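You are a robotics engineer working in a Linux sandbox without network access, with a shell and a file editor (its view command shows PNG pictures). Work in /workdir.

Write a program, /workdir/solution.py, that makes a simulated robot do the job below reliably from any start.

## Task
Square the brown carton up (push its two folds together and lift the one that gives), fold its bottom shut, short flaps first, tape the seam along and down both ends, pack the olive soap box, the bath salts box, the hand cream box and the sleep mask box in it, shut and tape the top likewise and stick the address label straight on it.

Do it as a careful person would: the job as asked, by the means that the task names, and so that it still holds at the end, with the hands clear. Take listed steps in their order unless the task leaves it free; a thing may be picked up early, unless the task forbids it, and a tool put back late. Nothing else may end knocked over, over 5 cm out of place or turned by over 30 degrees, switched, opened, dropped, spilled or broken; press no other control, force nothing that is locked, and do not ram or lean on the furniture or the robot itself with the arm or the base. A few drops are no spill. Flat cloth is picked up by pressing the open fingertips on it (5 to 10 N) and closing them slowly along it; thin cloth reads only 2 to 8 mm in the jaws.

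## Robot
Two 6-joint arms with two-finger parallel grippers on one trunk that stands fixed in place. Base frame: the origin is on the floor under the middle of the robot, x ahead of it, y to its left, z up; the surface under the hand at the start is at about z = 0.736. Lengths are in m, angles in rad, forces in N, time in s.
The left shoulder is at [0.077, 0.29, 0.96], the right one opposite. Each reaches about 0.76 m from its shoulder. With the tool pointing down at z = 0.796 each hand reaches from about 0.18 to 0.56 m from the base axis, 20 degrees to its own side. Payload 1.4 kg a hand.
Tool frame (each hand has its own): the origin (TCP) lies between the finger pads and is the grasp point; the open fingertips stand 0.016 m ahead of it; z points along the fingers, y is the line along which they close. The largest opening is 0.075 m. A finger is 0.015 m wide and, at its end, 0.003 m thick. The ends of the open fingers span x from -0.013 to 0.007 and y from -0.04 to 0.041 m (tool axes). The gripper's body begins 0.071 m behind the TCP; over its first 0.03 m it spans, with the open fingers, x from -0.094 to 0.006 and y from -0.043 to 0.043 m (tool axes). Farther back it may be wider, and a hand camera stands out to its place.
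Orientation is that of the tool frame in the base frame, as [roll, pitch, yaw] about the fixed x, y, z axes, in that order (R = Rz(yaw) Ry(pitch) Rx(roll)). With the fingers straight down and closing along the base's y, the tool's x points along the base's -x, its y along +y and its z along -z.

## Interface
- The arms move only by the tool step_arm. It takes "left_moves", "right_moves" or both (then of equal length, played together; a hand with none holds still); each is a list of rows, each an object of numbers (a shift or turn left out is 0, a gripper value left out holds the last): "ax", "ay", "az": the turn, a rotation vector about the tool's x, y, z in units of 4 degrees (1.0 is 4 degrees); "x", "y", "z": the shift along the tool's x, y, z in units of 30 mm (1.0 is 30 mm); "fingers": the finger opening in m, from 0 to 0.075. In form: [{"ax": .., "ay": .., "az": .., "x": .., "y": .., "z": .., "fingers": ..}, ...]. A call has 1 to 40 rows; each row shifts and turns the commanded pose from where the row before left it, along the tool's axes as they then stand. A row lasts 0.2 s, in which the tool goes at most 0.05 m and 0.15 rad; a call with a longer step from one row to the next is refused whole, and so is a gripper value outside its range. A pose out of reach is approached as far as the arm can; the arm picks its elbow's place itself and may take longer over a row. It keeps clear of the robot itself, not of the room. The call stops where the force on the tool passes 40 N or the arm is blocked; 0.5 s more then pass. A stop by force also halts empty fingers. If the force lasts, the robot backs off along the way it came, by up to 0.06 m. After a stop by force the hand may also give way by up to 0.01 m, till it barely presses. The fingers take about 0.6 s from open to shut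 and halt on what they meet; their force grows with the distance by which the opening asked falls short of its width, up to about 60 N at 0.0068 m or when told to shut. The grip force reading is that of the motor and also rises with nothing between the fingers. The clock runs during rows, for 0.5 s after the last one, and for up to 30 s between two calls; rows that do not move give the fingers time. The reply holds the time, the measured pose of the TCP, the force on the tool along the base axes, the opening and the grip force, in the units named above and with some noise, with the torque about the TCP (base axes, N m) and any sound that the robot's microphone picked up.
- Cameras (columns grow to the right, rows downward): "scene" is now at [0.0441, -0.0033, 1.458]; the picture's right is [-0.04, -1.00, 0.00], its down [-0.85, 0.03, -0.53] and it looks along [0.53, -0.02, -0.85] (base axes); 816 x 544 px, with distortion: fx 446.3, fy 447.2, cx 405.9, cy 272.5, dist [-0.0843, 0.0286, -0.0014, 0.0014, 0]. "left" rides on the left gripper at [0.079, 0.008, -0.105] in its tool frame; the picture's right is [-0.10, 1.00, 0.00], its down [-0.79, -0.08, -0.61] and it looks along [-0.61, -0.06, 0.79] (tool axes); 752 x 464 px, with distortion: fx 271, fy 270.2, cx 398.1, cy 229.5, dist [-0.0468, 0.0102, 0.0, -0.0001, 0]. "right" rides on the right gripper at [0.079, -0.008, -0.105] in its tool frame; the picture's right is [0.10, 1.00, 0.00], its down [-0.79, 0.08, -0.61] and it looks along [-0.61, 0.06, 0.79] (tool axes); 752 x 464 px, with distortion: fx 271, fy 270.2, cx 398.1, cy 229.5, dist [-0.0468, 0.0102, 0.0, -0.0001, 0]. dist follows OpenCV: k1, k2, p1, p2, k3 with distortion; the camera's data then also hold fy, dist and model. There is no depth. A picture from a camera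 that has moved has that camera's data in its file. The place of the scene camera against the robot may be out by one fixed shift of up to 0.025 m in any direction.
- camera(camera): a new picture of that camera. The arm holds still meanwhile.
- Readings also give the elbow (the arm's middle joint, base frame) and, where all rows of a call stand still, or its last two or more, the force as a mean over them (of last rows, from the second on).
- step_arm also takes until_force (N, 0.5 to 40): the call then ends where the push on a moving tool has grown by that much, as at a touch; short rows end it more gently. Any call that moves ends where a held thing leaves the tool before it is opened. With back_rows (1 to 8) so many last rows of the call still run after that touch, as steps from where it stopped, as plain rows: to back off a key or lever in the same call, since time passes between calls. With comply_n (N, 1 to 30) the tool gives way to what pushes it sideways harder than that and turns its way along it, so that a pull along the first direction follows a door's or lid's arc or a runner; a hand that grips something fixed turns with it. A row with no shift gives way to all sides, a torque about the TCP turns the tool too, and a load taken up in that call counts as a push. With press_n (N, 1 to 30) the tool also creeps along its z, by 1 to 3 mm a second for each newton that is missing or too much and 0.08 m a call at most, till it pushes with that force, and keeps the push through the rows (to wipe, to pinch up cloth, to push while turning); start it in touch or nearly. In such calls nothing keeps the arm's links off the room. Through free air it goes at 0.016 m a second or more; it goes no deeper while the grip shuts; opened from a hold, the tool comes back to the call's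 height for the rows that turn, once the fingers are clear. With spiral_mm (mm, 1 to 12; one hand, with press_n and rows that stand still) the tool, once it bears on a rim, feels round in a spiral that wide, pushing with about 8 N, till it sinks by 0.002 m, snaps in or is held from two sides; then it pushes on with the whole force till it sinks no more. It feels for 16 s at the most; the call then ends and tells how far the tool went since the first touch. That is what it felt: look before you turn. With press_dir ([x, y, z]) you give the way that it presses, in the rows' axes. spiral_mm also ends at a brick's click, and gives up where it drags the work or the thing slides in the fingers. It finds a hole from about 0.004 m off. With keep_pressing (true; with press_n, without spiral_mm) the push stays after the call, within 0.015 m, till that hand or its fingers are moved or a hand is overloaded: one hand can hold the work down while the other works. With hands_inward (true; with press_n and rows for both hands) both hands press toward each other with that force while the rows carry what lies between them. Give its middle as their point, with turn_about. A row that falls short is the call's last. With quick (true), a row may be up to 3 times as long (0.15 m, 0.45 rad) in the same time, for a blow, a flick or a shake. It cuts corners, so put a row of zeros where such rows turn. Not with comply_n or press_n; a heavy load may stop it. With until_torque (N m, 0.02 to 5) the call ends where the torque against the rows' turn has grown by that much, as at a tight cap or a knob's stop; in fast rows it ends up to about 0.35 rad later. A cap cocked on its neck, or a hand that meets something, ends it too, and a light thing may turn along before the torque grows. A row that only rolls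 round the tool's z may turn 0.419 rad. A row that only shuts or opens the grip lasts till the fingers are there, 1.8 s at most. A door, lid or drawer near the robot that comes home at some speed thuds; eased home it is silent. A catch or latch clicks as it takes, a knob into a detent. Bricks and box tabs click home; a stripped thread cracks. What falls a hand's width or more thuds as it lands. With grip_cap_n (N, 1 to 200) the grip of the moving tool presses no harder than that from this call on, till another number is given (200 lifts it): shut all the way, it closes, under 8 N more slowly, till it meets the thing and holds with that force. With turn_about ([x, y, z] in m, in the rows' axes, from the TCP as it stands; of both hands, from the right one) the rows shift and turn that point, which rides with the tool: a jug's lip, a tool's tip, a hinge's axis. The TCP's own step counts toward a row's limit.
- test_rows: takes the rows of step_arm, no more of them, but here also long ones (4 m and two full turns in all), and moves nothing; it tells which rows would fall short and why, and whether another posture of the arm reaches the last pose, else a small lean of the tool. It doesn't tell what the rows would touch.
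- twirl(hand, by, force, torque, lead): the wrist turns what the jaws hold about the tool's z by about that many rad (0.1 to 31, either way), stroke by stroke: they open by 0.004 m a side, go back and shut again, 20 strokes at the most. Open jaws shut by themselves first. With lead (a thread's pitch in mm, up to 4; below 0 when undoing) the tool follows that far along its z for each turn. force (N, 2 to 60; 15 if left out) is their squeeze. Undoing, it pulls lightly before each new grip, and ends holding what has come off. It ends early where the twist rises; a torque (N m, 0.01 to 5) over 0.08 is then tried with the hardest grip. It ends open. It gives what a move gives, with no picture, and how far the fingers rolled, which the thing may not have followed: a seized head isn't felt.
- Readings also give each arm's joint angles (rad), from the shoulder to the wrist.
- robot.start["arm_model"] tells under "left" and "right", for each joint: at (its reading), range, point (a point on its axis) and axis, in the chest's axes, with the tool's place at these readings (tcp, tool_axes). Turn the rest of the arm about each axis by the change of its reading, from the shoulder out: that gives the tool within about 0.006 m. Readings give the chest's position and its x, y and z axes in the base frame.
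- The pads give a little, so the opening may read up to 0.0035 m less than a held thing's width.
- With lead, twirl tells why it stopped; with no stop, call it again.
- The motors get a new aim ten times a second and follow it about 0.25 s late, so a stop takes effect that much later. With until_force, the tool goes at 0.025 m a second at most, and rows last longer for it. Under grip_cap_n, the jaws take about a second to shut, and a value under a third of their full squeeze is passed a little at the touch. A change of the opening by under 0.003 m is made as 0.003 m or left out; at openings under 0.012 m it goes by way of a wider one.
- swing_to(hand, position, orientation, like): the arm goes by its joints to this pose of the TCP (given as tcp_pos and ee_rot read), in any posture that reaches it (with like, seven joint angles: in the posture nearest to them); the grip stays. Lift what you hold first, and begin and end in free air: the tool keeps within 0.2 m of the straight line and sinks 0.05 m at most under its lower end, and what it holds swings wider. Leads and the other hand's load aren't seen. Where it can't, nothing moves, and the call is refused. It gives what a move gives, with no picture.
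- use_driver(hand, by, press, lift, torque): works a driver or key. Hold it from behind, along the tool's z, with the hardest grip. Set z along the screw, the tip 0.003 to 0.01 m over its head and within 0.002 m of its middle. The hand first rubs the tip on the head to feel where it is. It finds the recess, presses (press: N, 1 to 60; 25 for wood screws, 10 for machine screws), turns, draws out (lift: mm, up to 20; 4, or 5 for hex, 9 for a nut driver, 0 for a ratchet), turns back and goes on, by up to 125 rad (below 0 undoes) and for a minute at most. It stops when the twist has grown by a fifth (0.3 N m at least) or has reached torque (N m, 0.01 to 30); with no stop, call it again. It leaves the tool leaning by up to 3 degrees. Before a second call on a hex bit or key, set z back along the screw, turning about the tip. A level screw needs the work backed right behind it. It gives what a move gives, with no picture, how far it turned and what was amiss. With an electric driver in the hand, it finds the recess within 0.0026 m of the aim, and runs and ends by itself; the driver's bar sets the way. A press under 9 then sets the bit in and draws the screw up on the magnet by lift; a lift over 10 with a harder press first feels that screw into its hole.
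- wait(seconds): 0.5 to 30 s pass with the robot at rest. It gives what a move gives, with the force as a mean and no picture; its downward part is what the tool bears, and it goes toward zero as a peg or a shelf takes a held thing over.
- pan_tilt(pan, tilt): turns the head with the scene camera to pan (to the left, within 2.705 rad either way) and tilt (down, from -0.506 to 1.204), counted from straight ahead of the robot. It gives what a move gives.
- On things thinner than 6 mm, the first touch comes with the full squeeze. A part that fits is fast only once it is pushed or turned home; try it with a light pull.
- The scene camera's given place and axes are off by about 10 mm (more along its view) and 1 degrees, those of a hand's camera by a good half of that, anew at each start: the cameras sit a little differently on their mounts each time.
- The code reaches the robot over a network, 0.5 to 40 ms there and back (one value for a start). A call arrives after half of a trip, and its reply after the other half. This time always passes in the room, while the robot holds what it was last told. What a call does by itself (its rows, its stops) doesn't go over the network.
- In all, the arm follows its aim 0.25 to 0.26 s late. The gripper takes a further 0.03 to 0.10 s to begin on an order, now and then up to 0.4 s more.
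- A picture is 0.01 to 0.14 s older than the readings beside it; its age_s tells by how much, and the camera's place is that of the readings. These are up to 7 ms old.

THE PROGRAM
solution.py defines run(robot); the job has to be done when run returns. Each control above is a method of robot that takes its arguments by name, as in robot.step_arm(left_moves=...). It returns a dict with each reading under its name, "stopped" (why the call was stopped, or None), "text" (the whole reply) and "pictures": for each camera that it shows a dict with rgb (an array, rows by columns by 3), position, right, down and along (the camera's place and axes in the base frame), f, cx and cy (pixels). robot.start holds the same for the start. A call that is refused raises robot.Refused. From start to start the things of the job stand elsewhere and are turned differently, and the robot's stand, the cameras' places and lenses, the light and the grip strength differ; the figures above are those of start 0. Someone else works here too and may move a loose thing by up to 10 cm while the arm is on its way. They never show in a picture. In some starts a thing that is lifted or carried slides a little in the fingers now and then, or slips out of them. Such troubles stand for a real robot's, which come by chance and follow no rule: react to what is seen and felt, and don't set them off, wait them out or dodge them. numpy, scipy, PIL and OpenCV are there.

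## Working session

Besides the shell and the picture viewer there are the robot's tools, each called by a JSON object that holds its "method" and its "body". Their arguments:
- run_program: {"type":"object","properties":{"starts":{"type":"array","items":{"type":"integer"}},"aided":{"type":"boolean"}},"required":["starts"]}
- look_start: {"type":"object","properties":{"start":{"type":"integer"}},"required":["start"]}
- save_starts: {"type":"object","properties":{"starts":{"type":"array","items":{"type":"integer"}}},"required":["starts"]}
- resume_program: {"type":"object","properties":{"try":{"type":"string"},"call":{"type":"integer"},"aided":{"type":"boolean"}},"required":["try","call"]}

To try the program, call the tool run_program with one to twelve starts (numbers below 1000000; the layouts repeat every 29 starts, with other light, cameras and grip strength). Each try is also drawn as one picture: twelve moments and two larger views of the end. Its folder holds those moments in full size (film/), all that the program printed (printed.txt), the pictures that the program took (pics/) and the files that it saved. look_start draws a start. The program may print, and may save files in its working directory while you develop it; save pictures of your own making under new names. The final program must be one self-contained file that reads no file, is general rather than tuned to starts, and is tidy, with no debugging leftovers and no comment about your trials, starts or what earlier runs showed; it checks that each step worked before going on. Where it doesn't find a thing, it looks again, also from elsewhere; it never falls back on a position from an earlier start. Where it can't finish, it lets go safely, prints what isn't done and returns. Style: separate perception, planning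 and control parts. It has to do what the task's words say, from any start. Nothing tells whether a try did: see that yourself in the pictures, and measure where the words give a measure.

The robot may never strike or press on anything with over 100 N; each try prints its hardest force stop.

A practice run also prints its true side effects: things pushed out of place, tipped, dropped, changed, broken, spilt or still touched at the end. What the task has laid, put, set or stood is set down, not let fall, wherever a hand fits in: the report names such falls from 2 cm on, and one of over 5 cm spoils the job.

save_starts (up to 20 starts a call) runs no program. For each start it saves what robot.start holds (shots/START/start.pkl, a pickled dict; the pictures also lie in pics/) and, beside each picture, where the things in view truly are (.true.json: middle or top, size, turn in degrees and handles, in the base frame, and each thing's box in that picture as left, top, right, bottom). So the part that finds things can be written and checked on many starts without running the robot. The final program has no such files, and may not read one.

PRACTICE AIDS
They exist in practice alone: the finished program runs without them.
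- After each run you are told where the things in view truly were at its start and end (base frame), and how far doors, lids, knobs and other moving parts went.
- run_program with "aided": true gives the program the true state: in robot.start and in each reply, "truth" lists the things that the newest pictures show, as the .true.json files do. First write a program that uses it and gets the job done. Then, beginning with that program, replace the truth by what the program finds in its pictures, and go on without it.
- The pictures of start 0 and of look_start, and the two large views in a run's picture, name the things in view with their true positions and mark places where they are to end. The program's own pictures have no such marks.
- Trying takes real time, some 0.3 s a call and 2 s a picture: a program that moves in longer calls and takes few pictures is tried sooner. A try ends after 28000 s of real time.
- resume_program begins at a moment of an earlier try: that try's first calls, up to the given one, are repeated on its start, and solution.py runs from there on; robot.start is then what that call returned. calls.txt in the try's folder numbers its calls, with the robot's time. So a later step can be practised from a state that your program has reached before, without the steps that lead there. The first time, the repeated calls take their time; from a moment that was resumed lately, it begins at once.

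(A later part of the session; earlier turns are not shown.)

```bash
cd /workdir && ls runs/096_start87 | head -60; cat runs/096_start87/printed.txt | tail -20; cat dev/aid.py; cat dev/v.py
```

```text
calls.txt
film
film.png
job_1.pkl
job_2.pkl
job_c124.pkl
job_c138.pkl
job_c160.pkl
job_c196.pkl
job_c54.pkl
job_c85.pkl
job_end.pkl
log.txt
pics
printed.txt
sense_0061.pkl
sense_0085.pkl
sense_0091.pkl
sense_0103.pkl
sense_0124.pkl
sense_0128.pkl
sense_0138.pkl
sense_0145.pkl
sense_0160.pkl
sense_0164.pkl
sense_0181.pkl
sense_0196.pkl
sense_0201.pkl
sense_0216.pkl
sense_0229.pkl
sense_0232.pkl
sense_0245.pkl
sense_0248.pkl
sense_0261.pkl
sense_0264.pkl
sense_0277.pkl
sense_0280.pkl
sense_0293.pkl
solution.py
trace.pkl
trace.txt
view_0005.pkl
view_0007.pkl
view_0009.pkl
view_0011.pkl
view_0013.pkl
view_0015.pkl
view_0017.pkl
view_0019.pkl
view_0021.pkl
view_0023.pkl
view_0025.pkl
view_0027.pkl
view_0030.pkl
view_0032.pkl
view_0034.pkl
view_0036.pkl
view_0038.pkl
view_0040.pkl
view_0042.pkl
Trouble with shutting and taping the bottom: an arm was stopped: stopped in row 29 (right hand): the held thing left the tool; the
Trouble with shutting and taping the bottom: the tape gun is not to be seen.
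Trouble with shutting and taping the bottom: the tape gun is not to be seen.
Trouble with shutting and taping the bottom: the tape gun is not to be seen.
Trouble with shutting and taping the bottom: the tape gun is not to be seen.
Trouble with shutting and taping the bottom: the tape gun is not to be seen.
"runs Job steps with logging; truth senses where asked"
import warnings;warnings.simplefilter("ignore")
from feas import *
class Truth(Senses):
    "logs the senses against the truth; saves the pictures for offline work"
    USE=set();G=None
    def true_carton(s,e):
        for g in (e,e.inverted()):
            c=true_carton(s.now,g);c=c.at(compose(s.G,c.pose));c=c if g is e else c.inverted()
            if c.pose[1][:,2]@e.pose[1][:,2]>-.3: break
        return c
    def true(s,n,e,*a):
        if n in('carton','hanging'): return s.true_carton(e)
        if n=='gun': p=compose(s.G,tpose(s.now['red tape gun']));return vec(*p[0][:2],e[0][2]),p[1]
        if n=='label': p=compose(s.G,tpose(s.now['address label']));y0=heading(e[1][:,0]);return p[0],rot_z(y0+wrap(heading(p[1][:,1])-y0,np.pi))
        if n=='box':
            t=s.now[a[0]];p=compose(s.G,tpose(t));y=heading(p[1][:,int(t['size'][1]>t['size'][0])]);y0=heading(e[1][:,0]);return p[0],rot_z(y0+wrap(y-y0,np.pi))
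        if n=='gun_grip':
            g=s.now['red tape gun'];P=compose(s.rig.pose('right'),invert(e));c=local(P,place(s.G,g['centre']));d=c-local(P,place(s.G,g['handles'][0]))
            return compose(invert((c,rot_y(-np.arctan2(d[2],d[0])))),e)
def diff(a,e):
    if isinstance(a,Carton): return '%s th%.0f up%s lo%s'%(diff(a.pose,e.pose),deg(a.angle),*np.round(deg(a.flaps)).astype(int))
    return 'd%s r%s'%(np.round(local(e,a[0])*1000).astype(int),np.round(deg(turn_of(e[1].T@a[1]))).astype(int))
def sq(t): return ' '.join(t.split()).replace('[ ','[')
def logged(s,n,e,a,real,tag=''):
    r=s.rig.robot;n0=r.n;s.now={};got=full=None;look=Rig.look;AG.clear()
    def lk(rig,name='scene'): v=look(rig,name);s.now.update(v.truth);return v
    Rig.look=lk
    try: full=real();got=full[0] if tag and n=='box' else full
    except Unfinished as x:
        if n not in s.USE or tag: raise
        print('   sense',n,'failed:',x)
    finally:
        Rig.look=look
        try: t=s.true(n,got or e,*a) if s.now and s.G else None
        except (KeyError,AttributeError) as x: t=None
        pickle.dump(dict(sense=n,find=bool(tag),expected=e,details=a,true=t,got=got,views=(n0+1,r.n),usual=s.usual),open('sense_%04d.pkl'%r.n,'wb'))
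        big=got is None or (t is not None and worst_err(got,t)>.008)
        line=sq('#%d %s%s %s'%(r.n,tag,n,diff(got or t or e,e))+(' FAILED' if got is None else ' ERR '+err(got,t) if t is not None else '')+(' ag%.2f'%AG[-1] if AG else ''))
        with open('trace.txt','a') as f: print(line,file=f)
        if big or LOUD: print(line)
    return t if n in s.USE and t is not None and not tag else full
LOUD=[];AG=[]
_ag=sol.agreement
def ag(*a): AG.append(_ag(*a));return AG[-1]
sol.agreement=ag
_ts=sol.tape_shares
def ts(*a): r=_ts(*a);print('tape shares',[None if x is None else round(float(x),2) for x in r]);return r
sol.tape_shares=ts
def worst_err(g,t): return .6*norm(rim_points(stacked(g.panels()))-rim_points(stacked(t.panels())),axis=1)[:160].max() if isinstance(g,Carton) else np.dot(apart(g,t),(1,.05))
def wrapsense(n): setattr(Truth,n,lambda s,e,*a:logged(s,n,e,a,lambda:getattr(Senses,n)(s,e,*a)))
def err(g,t): return diff(Carton(g.pose,g.angle-t.angle,g.flaps-t.flaps),t) if isinstance(g,Carton) else diff(g,t)
for n in('carton','hanging','gun','gun_grip','box','label','held_label'): wrapsense(n)
_find=Bench.find
def find(J,name,finder,*places):
    J.rest();n,e={'carton':('carton',J.carton),'tape gun':('gun',J.gun),'label':('label',J.label)}.get(name) or (('box',J.goods[name][0]) if name in GOODS else ('label',finder.keywords['guess']))
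    return logged(J.senses,n,e,(name,),lambda:_find(J,name,finder,*places),'find ')
Bench.find=find
_perf=Job.perform
def perform(s,p):
    if not s.rig.load['left'].source or 1: save(s,'c%d'%s.rig.robot.n,True)
    print('> #%d'%s.rig.robot.n,p.manoeuvre.func.__name__,brief(result(p)),worst(p) if p.ease()<.001 else '');return _perf(s,p)
Job.perform=perform
_call=Rig.call
def call(s,name,**kw):
    "trace of each move to trace.txt"
    r=_call(s,name,**kw)
    if name=='step_arm':
        import traceback
        w=next(('%s:%d'%(fr.name,fr.lineno) for fr in traceback.extract_stack()[::-1] if ('60_moves' in fr.filename or '80_job' in fr.filename) and fr.name!='roll'),'')
        T=s.robot.now;t=''
        try: c=true_carton(T);t='C%s y%.0f z%s th%.0f %s'%(np.round(c.pose[0]*1000).astype(int),deg(heading(c.pose[1][:,0])),np.round(c.pose[1][:,2],2),deg(c.angle),np.round(deg(c.flaps)).astype(int).ravel())
        except Exception: c=None
        with open('trace.txt','a') as f: print(sq('#%d %s %s %s'%(s.robot.n,w,' '.join('%s lag%s P%s w%.1f'%(h[0],np.round(s.lag(h)*1000).astype(int),np.round(s.push(h)).astype(int),s.width(h)*1000) for h in HANDS if h+'_moves' in kw),t)),file=f)
        with open('trace.pkl','ab') as f: pickle.dump(dict(n=s.robot.n,where=w,T=T,aim=dict(s.aim),pose={h:s.pose(h) for h in HANDS},w={h:s.width(h) for h in HANDS},load=dict(s.load),text=r['text'],t=r.get('t')),f)
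    return r
Rig.call=call
def save(J,i,quiet=False):
    r=J.rig.robot;J.rig.robot=None;J.rig.reading={k:v for k,v in J.rig.reading.items() if k!='pictures'}
    pickle.dump((J,r.n,r.T),open('job_%s.pkl'%i,'wb'));J.rig.robot=r
    if not quiet: print('== step',i,'at call',r.n,'t %.0f cpu %.0f'%(J.rig.reading['t'],time.process_time()))
def load(robot,run,i):
    J,robot.n,T=pickle.load(open(rundir(run)+'/job_%s.pkl'%i,'rb'));J.rig.robot=robot;robot.T={**T,**robot.T};return J
def quiet():
    "everything goes to log.txt; only troubles are printed"
    import builtins;P=builtins.print
    def pr(*a,**k):
        if 'file' in k: return P(*a,**k)
        t=' '.join(map(str,a))
        with open('log.txt','a') as f: P(t,file=f)
        if t.startswith(('Trouble','UNFIN','The label')): P(t[:130])
    builtins.print=pr
def steps(J,first=0,last=99,attempts=2):
    sol.ATTEMPTS=attempts
    for i,(n,f) in list(enumerate(J.steps()))[first:last+1]:
        if not J.carry_out(n,f):
            for c in CAMERAS: J.rig.look(c)
            save(J,'end');break
        if i==0 and J.rig.robot.T:
            from data import gauge
            J.senses.G=gauge(flat_of(J.carton),J.rig.robot.T)
        save(J,i+1)
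    return J
def fresh(robot): rig=Rig(robot);return Job(rig,Truth(rig))
def quick(robot):
    "a Job as after the survey, from the stored world of this start (0..28)"
    from data import gauge,raw
    s=int(os.getcwd().split('start')[-1]);r0,f,B,g,l,tb,bases=world(s);rig=Rig(robot);rig.arm,rig.mount=r0.arm,r0.mount
    for h in HANDS: rig.anchor(h)
    rig.turn_head(-0.2,1.0)
    J=Job(rig,Truth(rig));J.table,J.carton,J.goods,J.gun,J.gun_home,J.label=tb,lying(f,rad(2)),B,g,g,l;J.senses.table=tb;J.senses.G=gauge(f,raw(s)[3]);J.senses.usual=bases if isinstance(bases,dict) else {}
    J.rest();return J
from dev import *
import argparse
ap=argparse.ArgumentParser();ap.add_argument('run',nargs='?');ap.add_argument('-s',default=':');ap.add_argument('-c',type=int,default=4);ap.add_argument('-z',type=float,default=1);ap.add_argument('--hz',type=float);ap.add_argument('--crop',default='250,60,750,440');ap.add_argument('--hcrop');ap.add_argument('-n');ap.add_argument('-k');ap.add_argument('--noflip',action='store_true')
a=ap.parse_args()
run=a.run or sorted(os.listdir('/workdir/runs'))[-1]
fs=sorted(glob.glob(rundir(run)+'/view_*.pkl'))
if a.k: fs=[f for f in fs if any((lambda r:int(r[0])<=int(f[-8:-4])<=int(r[-1]))(k.split('-')) for k in a.k.split(','))]
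V=[loadview(f) for f in fs]
if a.n: V=[v for v in V if v.name in a.n.split(',')]
V=eval('V[%s]'%a.s);ims=[]
for v in V:
    im=bgr(v);cr=a.crop if v.name=='scene' else a.hcrop;z=a.z if v.name=='scene' else (a.hz or a.z*(1 if a.hcrop else .665))
    if cr: x0,y0,x1,y1=map(int,cr.split(','));im=im[y0:y1,x0:x1]
    if v.name!='scene' and not a.noflip: im=im[::-1,::-1]
    ims.append(cv2.resize(im,None,fx=z,fy=z,interpolation=cv2.INTER_CUBIC if z>1 else cv2.INTER_AREA))
mont(ims,'/workdir/tmp/m0.png',min(a.c,len(ims)),1,[v.n for v in V])
```

```bash
cd /workdir && sed -n 284,430p src/60_moves.py
```

```text
    def seize(hand, R):
        do.among(carton.panels(but=ENDS + (SIDE_WALL[hand],)))
        do.move(0.015, **{hand: (grip(hand)[0], R)})
        do.take(hand, BOARD)

    def bend(hand):
        do.move(0.02, **{hand: [grip(hand, angle, 2) for angle in np.linspace(first[SIDE_WALL[hand]] + 10, 45, 3)]})

    R = approach("left", do.choose(-5, 0, 5))
    carton = do.see("carton", carton)
    seize("left", R)
    if first[RIGHT] < 60:
        leans, across, along = (do.choose(43, 50, 60), do.choose(28, 35, 55)), do.choose(-15, 0, 30), do.choose(-0.03, -0.02, 0.02)

        def tip(angle, force):
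            """The tips aim farther out where they would slide toward the hinge."""
            R = slanting(carton.pose, -np.interp(angle, (30, 80), leans), across, 180)
            return on_flap(carton, "right", angle, along, R, force, radius=np.interp(angle, (0, 45, 100), (0.058, 0.069, 0.056)))

        do.among(carton.panels(but=[NEAR]))
        do.travel(0.0, right=tip(first[RIGHT] - 22, 0))
        do.among(carton.panels(but=ENDS + (NEAR,)))
        for tips in ([tip(first[RIGHT], 0), tip(first[RIGHT] + 20, 4.8), tip(first[RIGHT] + 42, 4.8)],
                     [tip(angle, 4.8) for angle in np.linspace(first[RIGHT] + 55, deepest, 4)]):
            do.move(0.01, hold=len(tips), right=tips, left=[bearing(grip("left", -3), pose) for pose in tips])
        do.move(0.02, right=[tip(angle, 0) for angle in np.linspace(deepest - 15, 40, 4)], left=grip("left"))
        carton = carton.folded([RIGHT], 78)
    if first[NEAR] < 25:
        press = partial(touching, R=slanting(carton.pose, -do.choose(22, 30, 38), do.choose(-10, 0, 25)))
        do.among(carton.panels())
        do.travel(0.0, right=press(carton.pose, (-0.05, 0.03, SHORT_HINGE + 0.05)))
        do.among(carton.panels(but=ENDS + (NEAR,)))
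        do.move(0.012, right=press(carton.pose, (-0.05, 0.03, SHORT_HINGE - 0.02), force=-3 * UP))
        bend("left")
        do.move(0.02, right=press(carton.pose, (-0.02, 0.035, SHORT_HINGE + 0.1)))
    carton = carton.folded([NEAR], 45)
    R = approach("right", do.choose(0, 15, 25))
    held["left"], carton = carton, do.see("carton", carton)
    seize("right", R)
    bend("right")
    do.among([])
    do.move(0.02, hold=8, **{hand: [grip(hand, angle, 3) for angle in (62, 80)] for hand in HANDS})
    do.move(0.02, **{hand: [grip(hand, angle) for angle in (62, 42)] for hand in HANDS})
    do.release("right", 0.03)
    do.move(0.02, right=backed(grip("right", 42), 0.06))
    return held["left"].folded(SIDES, 42), tilt["left"]


def draw(do, carton, hand, grip, following, *yaws):
    """Draw the carton by a flap, which a hand holds in the pose grip(carton), to where a manoeuvre can follow."""
    do.among([])
    goal = spot(do, carton.pose[0][2], *yaws)
    way = [carton.at(blend(carton.pose, goal, t)[:2]) for t in np.linspace(0, 1, 4)]
    for carton in way[1:]:
        do.fit_in(carton.pose, CARTON_BALLS if carton.angle > rad(84) else SKEWED_BALLS, FEET)
    do.move(0.015, **{hand: [above(grip(one), 0.004) for one in way] + [grip(carton)]})
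    do.release(hand, 0.03)
    do.move(0.02, **{hand: backed(grip(carton), 0.05)})
    do.ahead(following, carton)
    return carton


def fold(do, carton, deepest):
    carton, tilt = fold_flaps(do, carton, deepest)
    do.among(carton.panels())
    do.rest("right")
    return draw(do, carton, "left", lambda carton: long_flap_grip(carton, "left", tilt, 42),
                lambda do, carton: run_tape(do, carton, taping_grip(do)), -80, -55, -30)


# ---- Taping

def gun_load(grip, point=None):
    return load_of(grip, GUN_BALLS, GUN_WEIGHT, GUN_CENTRE, point)


def take_gun(do, gun, grip, around=()):
    do.among(within_frame(gun, GUN_BOXES) + list(around))
    do.travel(0.06, right=compose(gun, above(grip, 0.07)))
    gun = do.see("gun", gun)
    do.among(within_frame(gun, GUN_BOXES) + list(around))
    do.move(0.015, settle=["right"], right=[compose(gun, above(grip, height)) for height in (0.06, 0.0)])
    do.take("right", 2 * HANDLE[1][1], gun_load(grip))
    do.among(around)
    return gun


def lay_gun(do, gun, grip, around=()):
    do.move(0.012, right=[compose(gun, grip), pushing(compose(gun, grip), -2 * UP)])
    do.release("right", 0.035)
    do.among(within_frame(gun, GUN_BOXES) + list(around))
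    do.move(0.025, right=above(compose(gun, grip), 0.07))


def carrying_grip(do):
    return vec(do.choose(-0.09, -0.07, -0.06), HANDLE[0][0][1], -0.003), tool(0, do.choose(-5, 5, 45))


def move_gun(do, gun, goal):
    """Lay the gun in another pose near by."""
    grip = carrying_grip(do)
    gun, lift = take_gun(do, gun, grip), do.choose(0.01, 0.015, 0.1)
    do.move(0.012, right=[above(compose(blend(gun, goal, t), grip), lift) for t in (0.0, 0.5, 1.0)])
    lay_gun(do, goal, grip)
    return goal


def draw_gun(do, gun):
    """Slide the gun by its roll to where it can be taken."""
    shift = vec(do.choose(-0.2, -0.08, 0.1), do.choose(-0.12, 0.08, 0.2), 0.0)
    way, (roll, half) = [shifted(gun, t * shift) for t in (0.3, 0.65, 1.0)], GUN_BOXES[1]
    do.fit_in(way[-1], GUN_BALLS, GUN_FEET)
    slide(do, (compose(gun, roll), half), [compose(pose, roll) for pose in way], {"right": (-0.25, 0.0)}, partial(do.see, "gun", gun), 9)
    do.ahead(take_gun, way[-1], carrying_grip(do))
    return way[-1]


def taping_grip(do):
    """The right hand's pose on the gun for taping; the wrist reaches it only if the gun lies well turned to the left."""
    return vec(-0.06, HANDLE[0][0][1], -0.003), tool(180, do.choose(-15, 0, 8))


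def tape(do, carton, gun):
    grip = taping_grip(do)
    gun = take_gun(do, gun, grip, carton.panels())
    do.move(0.025, right=above(compose(gun, grip), 0.08))
    carton, grip = run_tape(do, carton, grip)
    do.bear("right", gun_load(grip))
    do.travel(right=above(compose(gun, grip), 0.05))
    lay_gun(do, gun, grip, carton.panels())
    return carton


def run_tape(do, carton, grip):
    """Press the long flaps shut and tape up the right end, along the seam and down the left end, where the blade cuts."""
    wall, top, felt = END + 0.0125, TOP + 0.0125, 0.0

    def roller(x, z, elevation, force=(0.0, 0.0, 0.0)):
        pose = holding((x + felt, 0.0, z), rot_y(rad(elevation)) @ rot_x(SQUARE), ROLLER)
        return pushing(compose(compose(carton.pose, pose), grip), carton.pose[1] @ force)

    def roll(*where, **left):
        do.move(0.008, steer=["right"], right=roller(*where), **left)

    rising, falling = do.choose(100, 108, 114), do.choose(34, 40, 43)
    do.among(carton.panels())
    do.bear("right", gun_load(grip, ROLLER))
```

```bash
cd /workdir && tail -22 runs/096_start87/log.txt | cut -c1-260; ls runs/096_start87 | grep view | tail -42 | tr '\n' ' '; rm -f tmp/m0.png; python3 dev/v.py 096_start87 -k 213-229 -c 4
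```

```text
> #85 stand_up (0.37 -0.14 -81) 
  #94 stopped in row 1 (left hand): the held thing left the tool; the commanded pose is now the measured one
== step 2 at call 124 t 238 cpu 51
> #124 move_gun (0.48 -0.56 41) 
> #138 tuck (0.37 -0.14 -86) 
> #160 fold (0.42 -0.17 -55) 
#181 carton d[12 -2 2] r[0 -1 0] th90 up[46 76 -6 72] lo[0 0 0 0] ERR d[-2 3 -10] r[3 3 1] th1 up[6 -9 -5 -16] lo[-1 -1 0 1] ag0.56
#196 find carton d[1 -5 -1] r[0 0 -2] th89 up[41 88 43 77] lo[0 0 0 0] ERR d[0 -1 -1] r[0 0 0] th1 up[2 -1 2 -12] lo[-1 -1 0 0] ag0.89
> #196 tape (0.42 -0.17 -57) 
  #207 heard: thud, thud | stopped in row 29 (right hand): the held thing left the tool; the commanded pose is now the measured one
Trouble with shutting and taping the bottom: an arm was stopped: stopped in row 29 (right hand): the held thing left the tool; the commanded pose is now the measured one.
#229 find gun d[111 15 0] r[0 0 65] FAILED
Trouble with shutting and taping the bottom: the tape gun is not to be seen.
#245 find gun d[98 16 0] r[0 0 63] FAILED
Trouble with shutting and taping the bottom: the tape gun is not to be seen.
#261 find gun d[84 17 0] r[0 0 62] FAILED
Trouble with shutting and taping the bottom: the tape gun is not to be seen.
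#277 find gun d[69 21 0] r[0 0 60] FAILED
Trouble with shutting and taping the bottom: the tape gun is not to be seen.
#293 find gun d[56 24 0] r[0 0 58] FAILED
Trouble with shutting and taping the bottom: the tape gun is not to be seen.
== step end at call 296 t 611 cpu 107
view_0231.pkl view_0232.pkl view_0233.pkl view_0234.pkl view_0235.pkl view_0237.pkl view_0240.pkl view_0242.pkl view_0244.pkl view_0246.pkl view_0247.pkl view_0248.pkl view_0249.pkl view_0250.pkl view_0251.pkl view_0253.pkl view_0256.pkl view_0258.pkl view_0260.pkl view_0262.pkl view_0263.pkl view_0264.pkl view_0265.pkl view_0266.pkl view_0267.pkl view_0269.pkl view_0272.pkl view_0274.pkl view_0276.pkl view_0278.pkl view_0279.pkl view_0280.pkl view_0281.pkl view_0282.pkl view_0283.pkl view_0285.pkl view_0288.pkl view_0290.pkl view_0292.pkl view_0294.pkl view_0295.pkl view_0296.pkl 
```

View /workdir/tmp/m0.png

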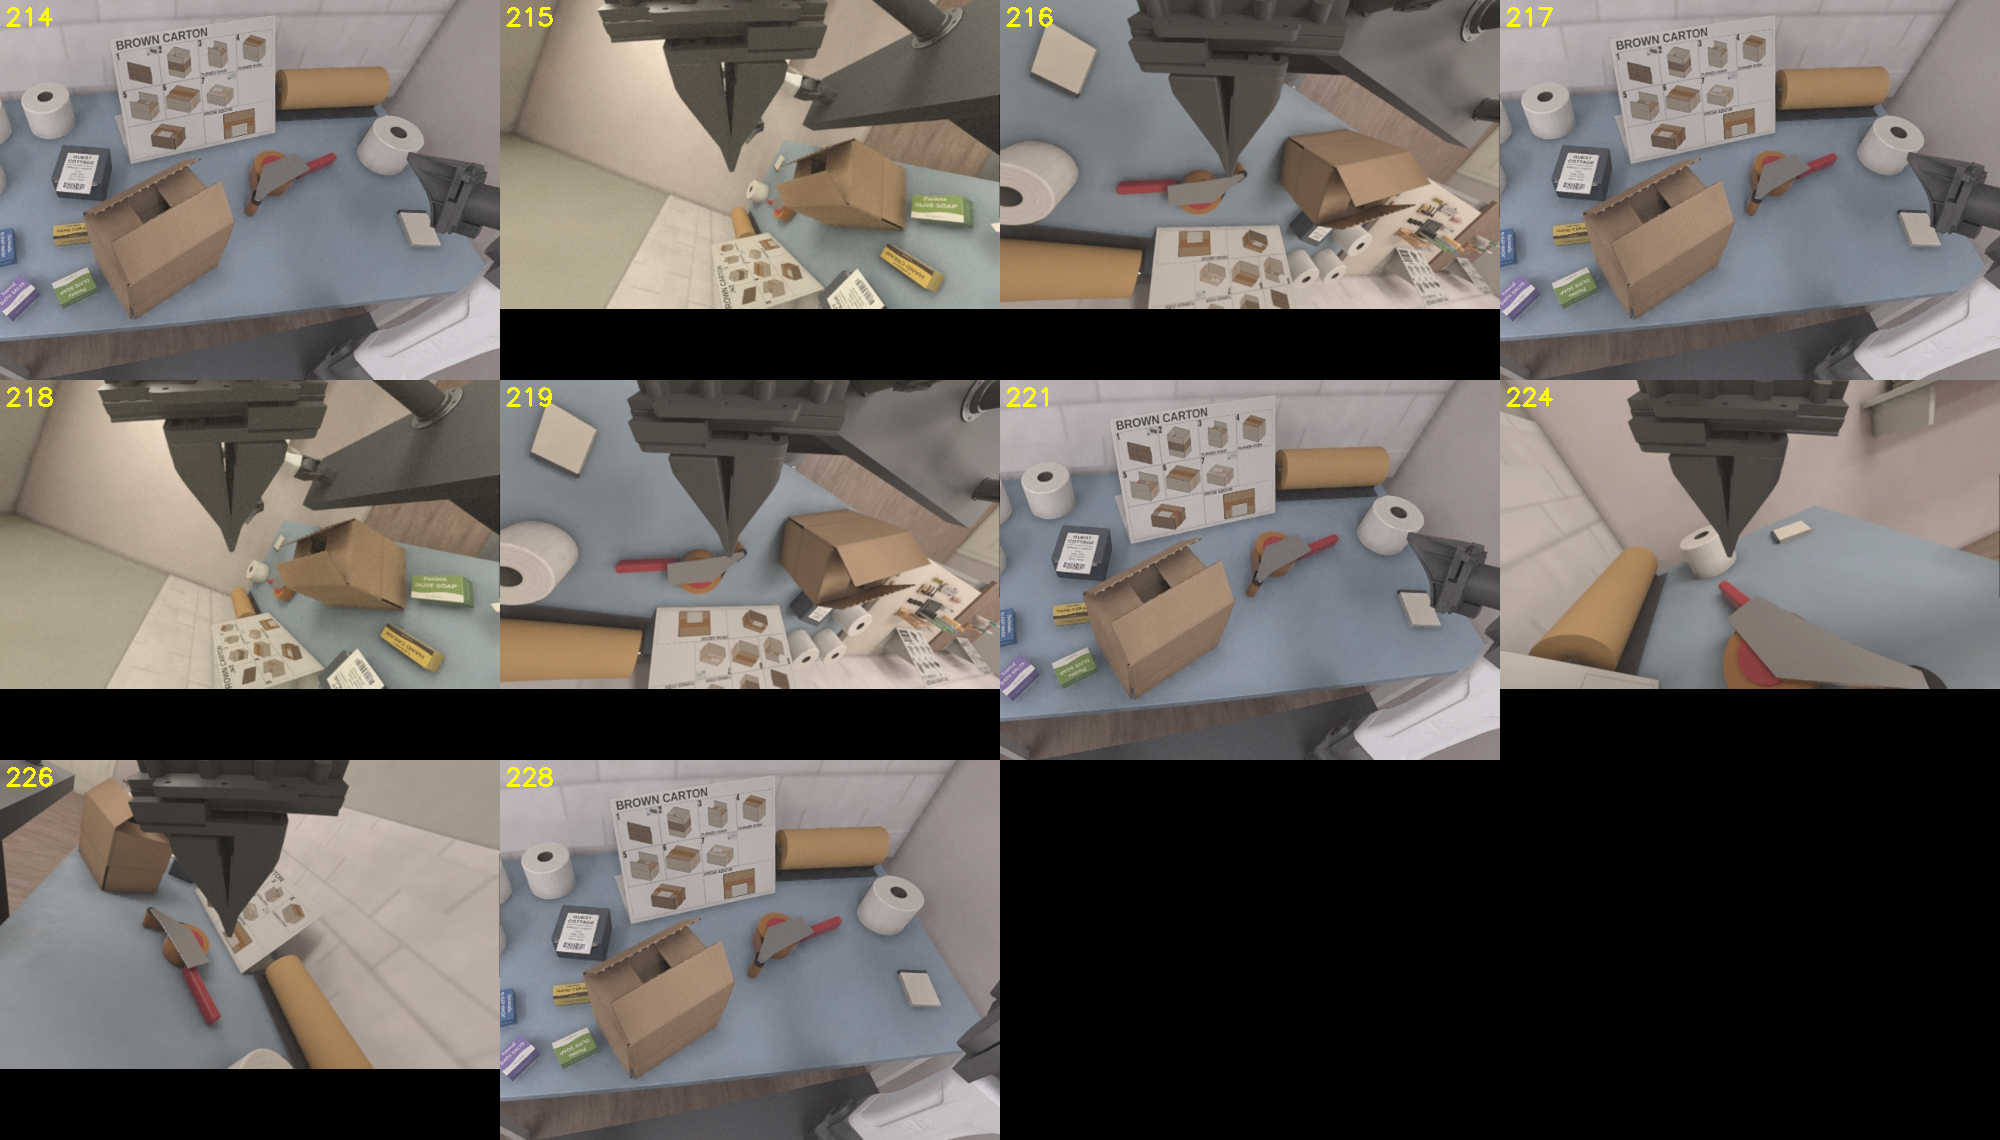

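```bash
cd /workdir && cat src/35_outlines.py; sed -n '/GUN\|HANDLE\|ROLL/p' src/05_things.py
```

```text
# ======================================================================================
# Perception: the goods, the tape gun and the label, by their outlines
# ======================================================================================

def covered(view, image, parts):
    """The sum of an image over the outline of some convex parts, given by their corners."""
    outlines = [np.clip(view.project(part), -500, 1500) for part in parts]
    pixels = np.vstack(outlines)
    (x0, y0), (x1, y1) = np.maximum(pixels.min(0), 0).astype(int), np.maximum(pixels.max(0) + 2, 0).astype(int)
    window = image[y0:y1, x0:x1]
    mask = np.zeros(window.shape, np.uint8)
    for outline in outlines if mask.size else ():
        cv2.fillConvexPoly(mask, cv2.convexHull(np.int32(8 * (outline - (x0, y0)) + 0.5)), 1, shift=3)
    return float(np.vdot(window, mask))


def facing(pictures, point, count):
    """The pictures that show a point best: unhidden, from near and from above."""
    def worth(picture):
        view, away = picture.view, picture.view.pose[0] - point
        shown = sample(picture.open, view.project(point + 0.03 * CORNERS)).mean()
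        return (shown * max(unit(away)[2], 0.2)) ** 2 * view.focal[0] / max(norm(away), 0.3)

    return sorted((picture for picture in pictures if worth(picture) > 0), key=worth, reverse=True)[:count]


def fit_outline(shape, sights, starts, spread, prior=0.01):
    """The numbers at which the parts shape(numbers) cover the most evidence, and the mean evidence under them.

    A sight is a picture, its evidence from -1 to 1, and the indices of the parts that this is about."""
    def sums(x, images):
        parts = shape(x)
        return vec(*(covered(picture.view, image, [parts[k] for k in which]) for (picture, _, which), image in zip(sights, images)))

    if not sights:
        return starts[0], -1.0
    evidence, shown = [picture.open * image for picture, image, _ in sights], [picture.open for picture, _, _ in sights]
    areas = sums(starts[0], shown) + 200
    weights = 1 / np.sqrt(areas) / np.sqrt(areas).sum()

    def cover(x):
        return 0.001 / prior * weights @ sums(x, evidence)

    x, _ = max((search(cover, start, spread, np.inf, 15 + 4 * len(start), 1) for start in starts), key=lambda fits: fits[1])
    return x, weights @ sums(x, evidence) / (weights @ (sums(x, shown) + 50))


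def plan_view(pictures, mask, grid):
    """The mean of a mask over the pictures that show each point of a grid."""
    total, count = np.zeros((2,) + grid.shape[:-1], np.float32)
    for picture in pictures:
        pixels = picture.view.project(grid)
        total += sample(mask(picture) * picture.open, pixels)
        count += sample(picture.open, pixels)
    return total / (count + 0.15 * len(pictures))


def peak(grid, scores):
    return grid[np.unravel_index(scores.argmax(), scores.shape)]


def spot_goods(name, pictures, table):
    """The points on the table at which the colour of one of the goods shows most, the best first."""
    grid = plan_grid(0.005, table.height + 0.025)
    votes = plan_view(pictures, lambda picture: picture.print_of(name), grid) * (table.inset(grid) > -0.02) * (norm(grid[..., :2], axis=-1) < 0.88)
    votes = cv2.GaussianBlur(votes, (0, 0), 3) - cv2.GaussianBlur(votes, (0, 0), 12)
    votes -= cv2.dilate(cv2.blur(plan_view(pictures, Picture.red, grid), (3, 3)), np.ones((19, 19)))
    peaks = (votes == cv2.dilate(votes, np.ones((21, 21)))) & (votes > max(0.06, votes.max() / 3))
    return grid[peaks][np.argsort(-votes[peaks])[:3]]


def goods_sights(name, pictures, point):
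    """The evidence for one of the goods near a point: most for its own colour, and some for all that is nothing else."""
    sights = []
    for picture in facing(pictures, point, 6):
        foreign = [picture.print_of(other) for other in GOODS if other != name] + [picture.dark(), picture.board() * (0.5 if name == GOODS[2] else 1)]
        table_top = cv2.morphologyEx(picture.table(), cv2.MORPH_OPEN, np.ones((5, 5)))
        sights.append((picture, np.maximum(0.3 - 0.5 * np.max(foreign, 0) - 1.1 * table_top, 2 * picture.print_of(name) - 1), [0]))
    return sights


def find_goods(name, pictures, table, known=None, tumbled=True):
    """One of the boxes as it lies on the table: pose, with x along its length, and half sizes; or None.

    A box that is `known` has kept its size and, unless it may have `tumbled`, the face that it lies on."""
    half, floor = (known[1], known[0][0][2] - known[1][2]) if known else (USUAL_HALF[name], table.height)
    faces = [0] + [face for face in (1, 2) if tumbled and abs(half[2 - face] - half[2]) > 0.004]

    def box(numbers):
        x, y, yaw, growth, face = numbers
        size = np.roll(half, int(face)) * (1 + np.clip(growth, -0.13, 0.13))
        return (vec(x, y, floor + size[2]), rot_z(yaw)), vec(max(size[:2]), min(size[:2]), size[2])

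    def fit(middle):
        sights, starts = goods_sights(name, pictures, middle), [(*middle[:2], yaw, 0, face) for face in faces for yaw in rad([0, 60, 120])]
        numbers, quality = fit_outline(lambda numbers: [corners(box(numbers))], sights, starts, (0.012, 0.012, 0.5, 0.0 if known else 0.06, 0))
        place_is_taken = bool(known) and table.clearance(box(numbers)[0][0][None])[0] < 0
        return numbers, quality - 0.1 * place_is_taken

    numbers, quality = max(map(fit, spot_goods(name, pictures, table)), key=lambda one: one[1], default=(None, 0.0))
    if quality < 0.23:
        return None
    if known and known[0][1][:, 0] @ rot_z(numbers[2])[:, 0] < 0:
        numbers[2] += np.pi
    return box(numbers)


def gun_sights(pictures, pose):
    """The evidence for the tape gun near a pose: for its handle with its roll, and for its handle with its hub."""
    sights = []
    for picture in facing(pictures, pose[0], 4):
        red, orange, table = picture.red(), picture.orange(), picture.table()
        hub = local(pose, picture.view.pose[0])[2] > 0.04
        sights += [(picture, 1.4 * np.maximum(red, orange) - 0.6 * table - 0.4, [0, 1]), (picture, 1.7 * red - 0.3 * table - 0.7, [0, 2][:1 + hub])]
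    return sights


def find_gun(pictures, table):
    """The pose of the tape gun as it lies on the table, or None."""
    grid = plan_grid(0.005, table.height + 2 * GUN_HEIGHT)
    red, orange = (plan_view(pictures, mask, grid) * (table.inset(grid) > -0.1) for mask in (Picture.red, Picture.orange))
    hub = peak(grid, cv2.GaussianBlur(red, (0, 0), 4) * cv2.GaussianBlur(orange, (0, 0), 9))
    yaw = max(rad(np.arange(0, 360, 4)), key=lambda yaw: sample(red, (place(
        (hub, rot_z(yaw)), HANDLE[0][0] - ROLL + np.outer(np.linspace(-0.06, 0.06, 20), X)) - grid[0, 0])[:, 1::-1] / 0.005).sum())

    def pose(x):
        return vec(x[0], x[1], table.height + GUN_HEIGHT) - rot_z(x[2]) @ ROLL, rot_z(x[2])

    sights = gun_sights(pictures, pose((*hub[:2], yaw)))
    x, quality = fit_outline(lambda x: [place(pose(x), part) for part in GUN_PARTS], sights, [(*hub[:2], yaw)], (0.01, 0.01, 0.1), 0.002)
    return pose(x) if quality > 0.45 else None


def find_gun_grip(pictures, hand, grip):
    """The hand's pose on the gun that it holds, which may have slid and tipped between the fingers; or None."""
    def pose(x):
        return compose(hand, compose((vec(x[0], 0.0, x[1]), rot_y(x[2])), invert(grip)))

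    x, quality = fit_outline(lambda x: [place(pose(x), part) for part in GUN_PARTS], gun_sights(pictures, pose(np.zeros(3))),
                             [np.zeros(3)], (0.005, 0.003, 0.08), 0.3)
    return compose(invert(pose(x)), hand) if quality > 0.45 else None


def find_rectangle(grid, inside, around, half):
    """The pose in a level grid of the rectangle that best holds one mask and is ringed by another, and how well, up to 2."""
    pitch = grid[1, 0, 0] - grid[0, 0, 0]
    steps = np.arange(-int(norm(half) / pitch) - 6, int(norm(half) / pitch) + 7) * pitch
    offsets = np.stack(np.meshgrid(steps, steps, [0.0], indexing="ij"), -1)[:, :, 0]
    fits = []
    for yaw in rad(np.arange(-90, 90, 3)):
        beyond = (np.abs(offsets @ rot_z(yaw)) - half)[..., :2].max(-1)
        scores = sum(cv2.filter2D(np.float32(mask), -1, np.float32(kernel / kernel.sum()))
                     for mask, kernel in ((inside, beyond < 0), (around, (beyond > 0) & (beyond < 0.022))))
        fits.append(((peak(grid, scores), rot_z(yaw)), scores.max()))
    return max(fits, key=lambda one: one[1])


def fit_label(pictures, guess, spread):
    """The label's pose near a guess, with the spread of its x, y, z and turn; or None."""
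    def pose(x):
        return guess[0] + x[:3], guess[1] @ rot_z(x[3])

    sights = [(picture, 2 * cv2.morphologyEx(picture.white(), cv2.MORPH_CLOSE, np.ones((11, 11))) - 1, [0])
              for picture in facing(pictures, guess[0], 4)]
    x, quality = fit_outline(lambda x: [corners((pose(x), LABEL_HALF))], sights, [np.zeros(4)], spread, 0.002)
    return pose(x) if quality > 0.4 else None


def find_label(pictures, table):
    """The label's pose on its feeder, or None."""
    grid = plan_grid(0.005, table.height + 2 * FEEDER[1][2])
    white, dark = (plan_view(pictures, mask, grid) * (table.inset(grid) > 0) for mask in (Picture.white, Picture.dark))
    return fit_label(pictures, find_rectangle(grid, white - dark / 2, dark - white, LABEL_HALF)[0], (0.01, 0.01, 0.0005, 0.15))


def find_flat_carton(picture, table):
    """The flat carton's rough pose, or None: on the table under its middle, x from the fold beside the upper short wall."""
    grid = plan_grid(0.005, table.height + 0.01)
    pixels = picture.view.project(grid)
    board = sample(picture.board() * within(picture.light, -0.6, 0.4, 0.2), pixels) * (table.inset(grid) > -0.02) * (norm(grid[..., :2], axis=-1) < 0.88)
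    board = np.where(sample(picture.open, pixels) > 0.5, board, 0.3)
    (middle, R), score = find_rectangle(grid, board, -board, FLAT_HALF)

    def slit_light(pose):
        lines = [[(x, y, 0.012) for y in np.arange(0.06, 0.115, 0.004)] for x in (SHORT - LONG) / 2 + np.arange(-0.016, 0.017, 0.001)]
        return sum(sample(picture.light, picture.view.project(place(pose, lines * vec(1, s, 1)))).mean(1).min() for s in (-1, 1))

    return min(((middle - 0.01 * UP, rot_z(half) @ R) for half in (0, np.pi)), key=slit_light) if score > 0.45 else None
GUN_HEIGHT, GUN_WEIGHT = 0.029, 4.3
ROLL, ROLLER, GUN_CENTRE = vec(0.04, 0.01, 0.0), vec(0.141, -0.05, 0.0), vec(0.026, 0.0, -0.01)
HANDLE = (vec(-0.09, -0.018, 0.0), np.eye(3)), vec(0.063, 0.011, 0.015)
GUN_BOXES = [HANDLE, ((ROLL, np.eye(3)), vec(0.048, 0.048, 0.029)), ((vec(0.115, -0.035, 0.0), rot_z(-0.5)), vec(0.042, 0.018, 0.029))]
GUN_ROOM = (vec(0.0, -0.02, 0.0), np.eye(3)), vec(0.16, 0.085, GUN_HEIGHT)
GUN_BALLS = np.array([(x, -0.018, 0.0, 0.018) for x in (-0.14, -0.115, -0.09, -0.04)]
GUN_FEET = drum(0.03, 0.0, 0.05, 0.0)[::4]
GUN_PARTS = [corners(HANDLE), drum(0.04, 0.01, 0.0527, -0.024, 0.024), drum(0.04, 0.01, 0.036, 0.024)]
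```

```bash
cd /workdir && cat tmp/s1.py; python3 tmp/s1.py '096_*' 2>&1 | cut -c1-260 | tail -30; cat src/45_senses.py src/70_perform.py
```

```text
import sys;sys.path.insert(0,'/workdir/dev')
from bx import *
def trace(d):
    o=[]
    with open(d+'/trace.pkl','rb') as f:
        while 1:
            try: o.append(pickle.load(f))
            except EOFError: return o
if __name__=='__main__':
  for d in sorted(glob.glob('/workdir/runs/'+sys.argv[1])):
    if not os.path.exists(d+'/trace.pkl'): continue
    T=trace(d)
    for i,t in enumerate(T):
        if 'left the tool' in t['text']:
            h='left' if '(left hand)' in t['text'] else 'right'
            if T[i-1]['load'][h].weight or t['load'][h].weight:
                j=i
                while T[j-1]['load'][h].weight: j-=1
                print(d[14:],t['n'],t['where'],h,'held %.0fs'%(t['t']-T[j-1]['t']),'w',[round(x['w'][h]*1000,1) for x in T[i-4:i+1]],np.round(t['pose'][h][0],2),np.round(t['pose'][h][1][:,2],2))
096_start80 557 run_tape:431 right held 3s w [60.4, 60.4, 21.6, 21.6, 0.0] [ 0.45 -0.6   0.93] [ 0.56 -0.12 -0.82]
096_start81 214 run_tape:431 right held 4s w [59.8, 59.8, 21.8, 21.8, 0.0] [ 0.45 -0.63  0.92] [ 0.46 -0.1  -0.88]
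096_start83 388 pick_box:589 left held 2s w [69.1, 69.1, 69.1, 48.7, 21.1] [0.56 0.19 0.82] [ 0.18  0.15 -0.97]
096_start84 411 pick_box:589 right held 2s w [57.8, 57.8, 57.8, 32.7, 19.2] [ 0.39 -0.02  0.81] [-0.3   0.03 -0.95]
096_start84 568 run_tape:431 right held 4s w [59.7, 59.7, 21.9, 21.9, 0.0] [ 0.48 -0.58  0.9 ] [ 0.41 -0.06 -0.91]
096_start87 207 run_tape:431 right held 8s w [59.5, 59.5, 21.8, 21.8, 0.0] [ 0.56 -0.38  1.09] [0.84 0.54 0.06]
096_start88 385 put_box:600 left held 2s w [65.2, 65.2, 41.2, 38.9, 27.0] [0.39 0.2  0.82] [ 0.1   0.24 -0.96]
096_start88 440 pick_box:589 left held 2s w [56.0, 56.0, 56.0, 30.8, 18.2] [0.31 0.21 0.81] [ 0.08 -0.18 -0.98]


# ======================================================================================
# Perception: looking at the work
# ======================================================================================

CAMERAS = ("scene",) + HANDS


def near(seen, expected, name):
    """A pose that was seen, unless the thing has been moved."""
    if np.max(np.divide(apart(found(seen, name), expected), (0.035, 0.3))) > 1:
        raise Unfinished("the %s is not where it was" % name)
    return seen


def doubts_at_rest(carton):
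    rigid = carton.shut(LOWER) or carton.flaps[UPPER, LEFT] > 0.9
    untouched = carton.shut(LOWER) & (carton.flaps[UPPER] == 0)
    return doubts(angle=1.2 if rigid else 6, flaps=8 * ~untouched if carton.stands() and not carton.shut(UPPER) else 2)


class Senses:
    """Takes pictures and finds in them how a thing differs from what is expected of it."""

    def __init__(self, rig):
        self.rig, self.table, self.usual = rig, None, {}

    def picture(self, view):
        return Picture(view, self.table.bare, self.usual.get(view.name))

    def pictures(self, *cameras):
        cameras = cameras or [camera for camera in CAMERAS if camera == "scene" or not len(self.rig.load[camera].balls)]
        return [self.picture(self.rig.look(camera)) for camera in cameras]

    def sights(self, pictures):
        return [CartonSight(picture, self.table) for picture in pictures]

    def lags(self, expected):
        """Where the hands are, less where they were aimed."""
        return {hand: self.rig.lag(hand) for hand in expected}

    def carton(self, expected):
        """The carton on the table."""
        sights = self.sights(self.pictures())
        carton = fit_carton(sights, expected, doubts_at_rest(expected))
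        near(carton.wall(NEAR) if agreement(sights, carton) > 0.45 else None, expected.wall(NEAR), "carton")
        return carton

    def hanging(self, expected):
        """The carton as it hangs by its left flap."""
        sights = self.sights(self.pictures("scene", "left"))
        carton = fit_carton(sights, expected, doubts(0.006, 0.006, 6, 6, 10, (1, 1, 1, 6)), lambda carton: carton.flap(LEFT))
        return found(carton if agreement(sights, carton) > 0.5 else None, "carton in the hand")

    def gun(self, expected):
        return near(find_gun(self.pictures("scene", "right"), self.table), expected, "tape gun")

    def gun_grip(self, expected):
        return found(find_gun_grip(self.pictures(*CAMERAS), self.rig.pose("right"), expected), "tape gun in the hand")

    def box(self, expected, name, half, hand):
        return near(found(find_goods(name, self.pictures("scene", hand), self.table, (expected, half), False), name)[0], expected, name)

    def label(self, expected):
        return near(fit_label(self.pictures("scene", "left"), expected, (0.008, 0.008, 0.0005, 0.08)), expected, "label")

    def held_label(self, expected):
        return fit_label(self.pictures("scene"), expected, (0.004, 0.004, 0.004, 0.1)) or expected

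    def calibrate(self, views, flat):
        """Find the robot's errors from views of the flat carton, and give that's true pose."""
        own = [[view for view in views if view.name == hand] for hand in HANDS]
        tips = [(mine[0], pixels) for mine, pixels in zip(own, map(find_fingertips, own)) if pixels is not None]
        for reaches in ((50, 50, 35, 20, 10, 5, 3, 3), (10, 5, 3, 3)):
            sightings = [pair for pair in ((view, sight_flat_carton(view, flat, reaches)) for view in views) if pair[1]]
            if min(sum(view.name == hand for view, _ in sightings) for hand in HANDS) < 4:
                raise Unfinished("the hands' cameras do not see the flat carton")
            flat, misfit = calibrate(self.rig, flat, sightings, tips)
            for view in views:
                self.rig.correct(view)
        self.rig.aim = {hand: self.rig.pose(hand) for hand in HANDS}
        if misfit > 6:
            raise Unfinished("the views of the flat carton do not agree")
        return flat


# ======================================================================================
# Control: performing a planned manoeuvre
# ======================================================================================

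def go(rig, table, boxes, hand, goal, fingers=None, margins=(0.025, 0.008)):
    """Bring an arm to some joint angles, round the things."""
    fingers = {} if fingers is None or abs(fingers - rig.width(hand)) < 0.002 else {hand: fingers}
    space, start = Space(rig, table, boxes, **fingers), rig.arm[hand].joints(rig.aim[hand])
    if fingers or np.abs(goal - start).max() > 0.001:
        way = next(filter(None, (space.route(hand, start, goal, margin) for margin in margins)), None)
        if way is None:
            raise Unfinished("the %s arm has no free way" % hand)
        rig.trim[hand] = np.zeros(6)
        rig.sweep(fingers=fingers, **{hand: way})


class Performance(Actor):
    """Plays a planned manoeuvre on the robot, and plans the rest anew after each look."""

    def __init__(self, rig, senses, plan):
        super().__init__(plan.chosen)
        self.rig, self.senses, self.plan = rig, senses, plan

    def see(self, sense, expected, *details):
        self.plan.seen.append(getattr(self.senses, sense)(expected, *details))
        if self.plan.ease() < TIGHT:
            self.plan.improve()
        if self.plan.ease(with_following=False) < -ROOMY:
            raise Unfinished("the work has moved out of reach")
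        return self.plan.seen[-1]

    def go(self, hand, pose, fingers=None):
        go(self.rig, self.plan.space.table, self.plan.space.things + self.work, hand, self.rig.arm[hand].joints(pose), fingers)

    def travel(self, fingers=None, **poses):
        """Bring the hands through free air to poses, one after the other."""
        for hand, pose in poses.items():
            self.go(hand, pose, fingers)
        self.rig.settle(*poses)

    def rest(self, *hands):
        for hand in hands:
            self.go(hand, WATCH[hand], 0.0)

    def move(self, step, fingers=None, hold=0, steer=(), settle=(), **ways):
        """Move in straight lines, by `step` a row. Then the hands in `steer` or `settle` make up for their lag."""
        self.rig.move(step, fingers, hold, **ways)
        for hand in ways:
            if self.rig.load[hand].source and self.rig.width(hand) < EMPTY:
                raise Unfinished("the %s hand has lost its hold" % hand)
            if norm(self.rig.lag(hand)) > 0.035:
                raise Unfinished("the %s hand has slipped or is caught" % hand)
        self.rig.settle(*settle)
        for hand in steer:
            self.rig.steer(hand)

    def withdraw(self, hand, way):
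        """Move up along the part of a way that lies above the hand."""
        self.rig.move(0.015, **{hand: [pose for pose in way[:-1] if pose[0][2] > self.rig.pose(hand)[0][2]] + way[-1:]})

    def grip(self, **openings):
        self.rig.grip(**openings)

    def take(self, hand, thickness, load=Load(), most=200):
        """Shut a hand on something that thick."""
        self.rig.grip(most, **{hand: 0.0})
        if not max(0.4 * thickness, thickness - 0.012, EMPTY) < self.rig.width(hand) < 1.2 * thickness + 0.005:
            self.release(hand, 0.025)
            raise Unfinished("the %s hand has missed its grip" % hand)
        self.bear(hand, load)

    def bear(self, hand, load):
        """Say what a shut hand holds."""
        self.rig.load[hand] = load._replace(source=load.source or self.rig.load[hand].source or self.rig.aim[hand][:2])

    def release(self, hand, by):
        self.rig.load[hand], self.rig.trim[hand] = Load(), self.rig.trim[hand] * (self.rig.load[hand].weight < 2)
        self.rig.grip(**{hand: self.rig.width(hand) + by})

    def let_go(self):
        """After a trouble: put back what is carried, and lift the hands off the work. Only the label stays in the fingers."""
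        rig = self.rig
        with suppress(Unfinished):
            rig.relax()
        for hand, load in sorted(rig.load.items(), key=lambda item: item[1].weight):
            with suppress(Unfinished):
                if load.weight:
                    put_back(self, hand, load.source)
            with suppress(Unfinished):
                if rig.width(hand) > BOARD / 3:
                    self.release(hand, 0.025)
                if apart(rig.aim[hand], WATCH[hand])[0] > 0.05:
                    space = Space(rig, self.plan.space.table, self.plan.space.things)
                    plan = best_plan(space, [partial(back_off, hand=hand, pose=rig.aim[hand], work=self.work)])
                    plan.manoeuvre(Performance(rig, self.senses, plan))
```

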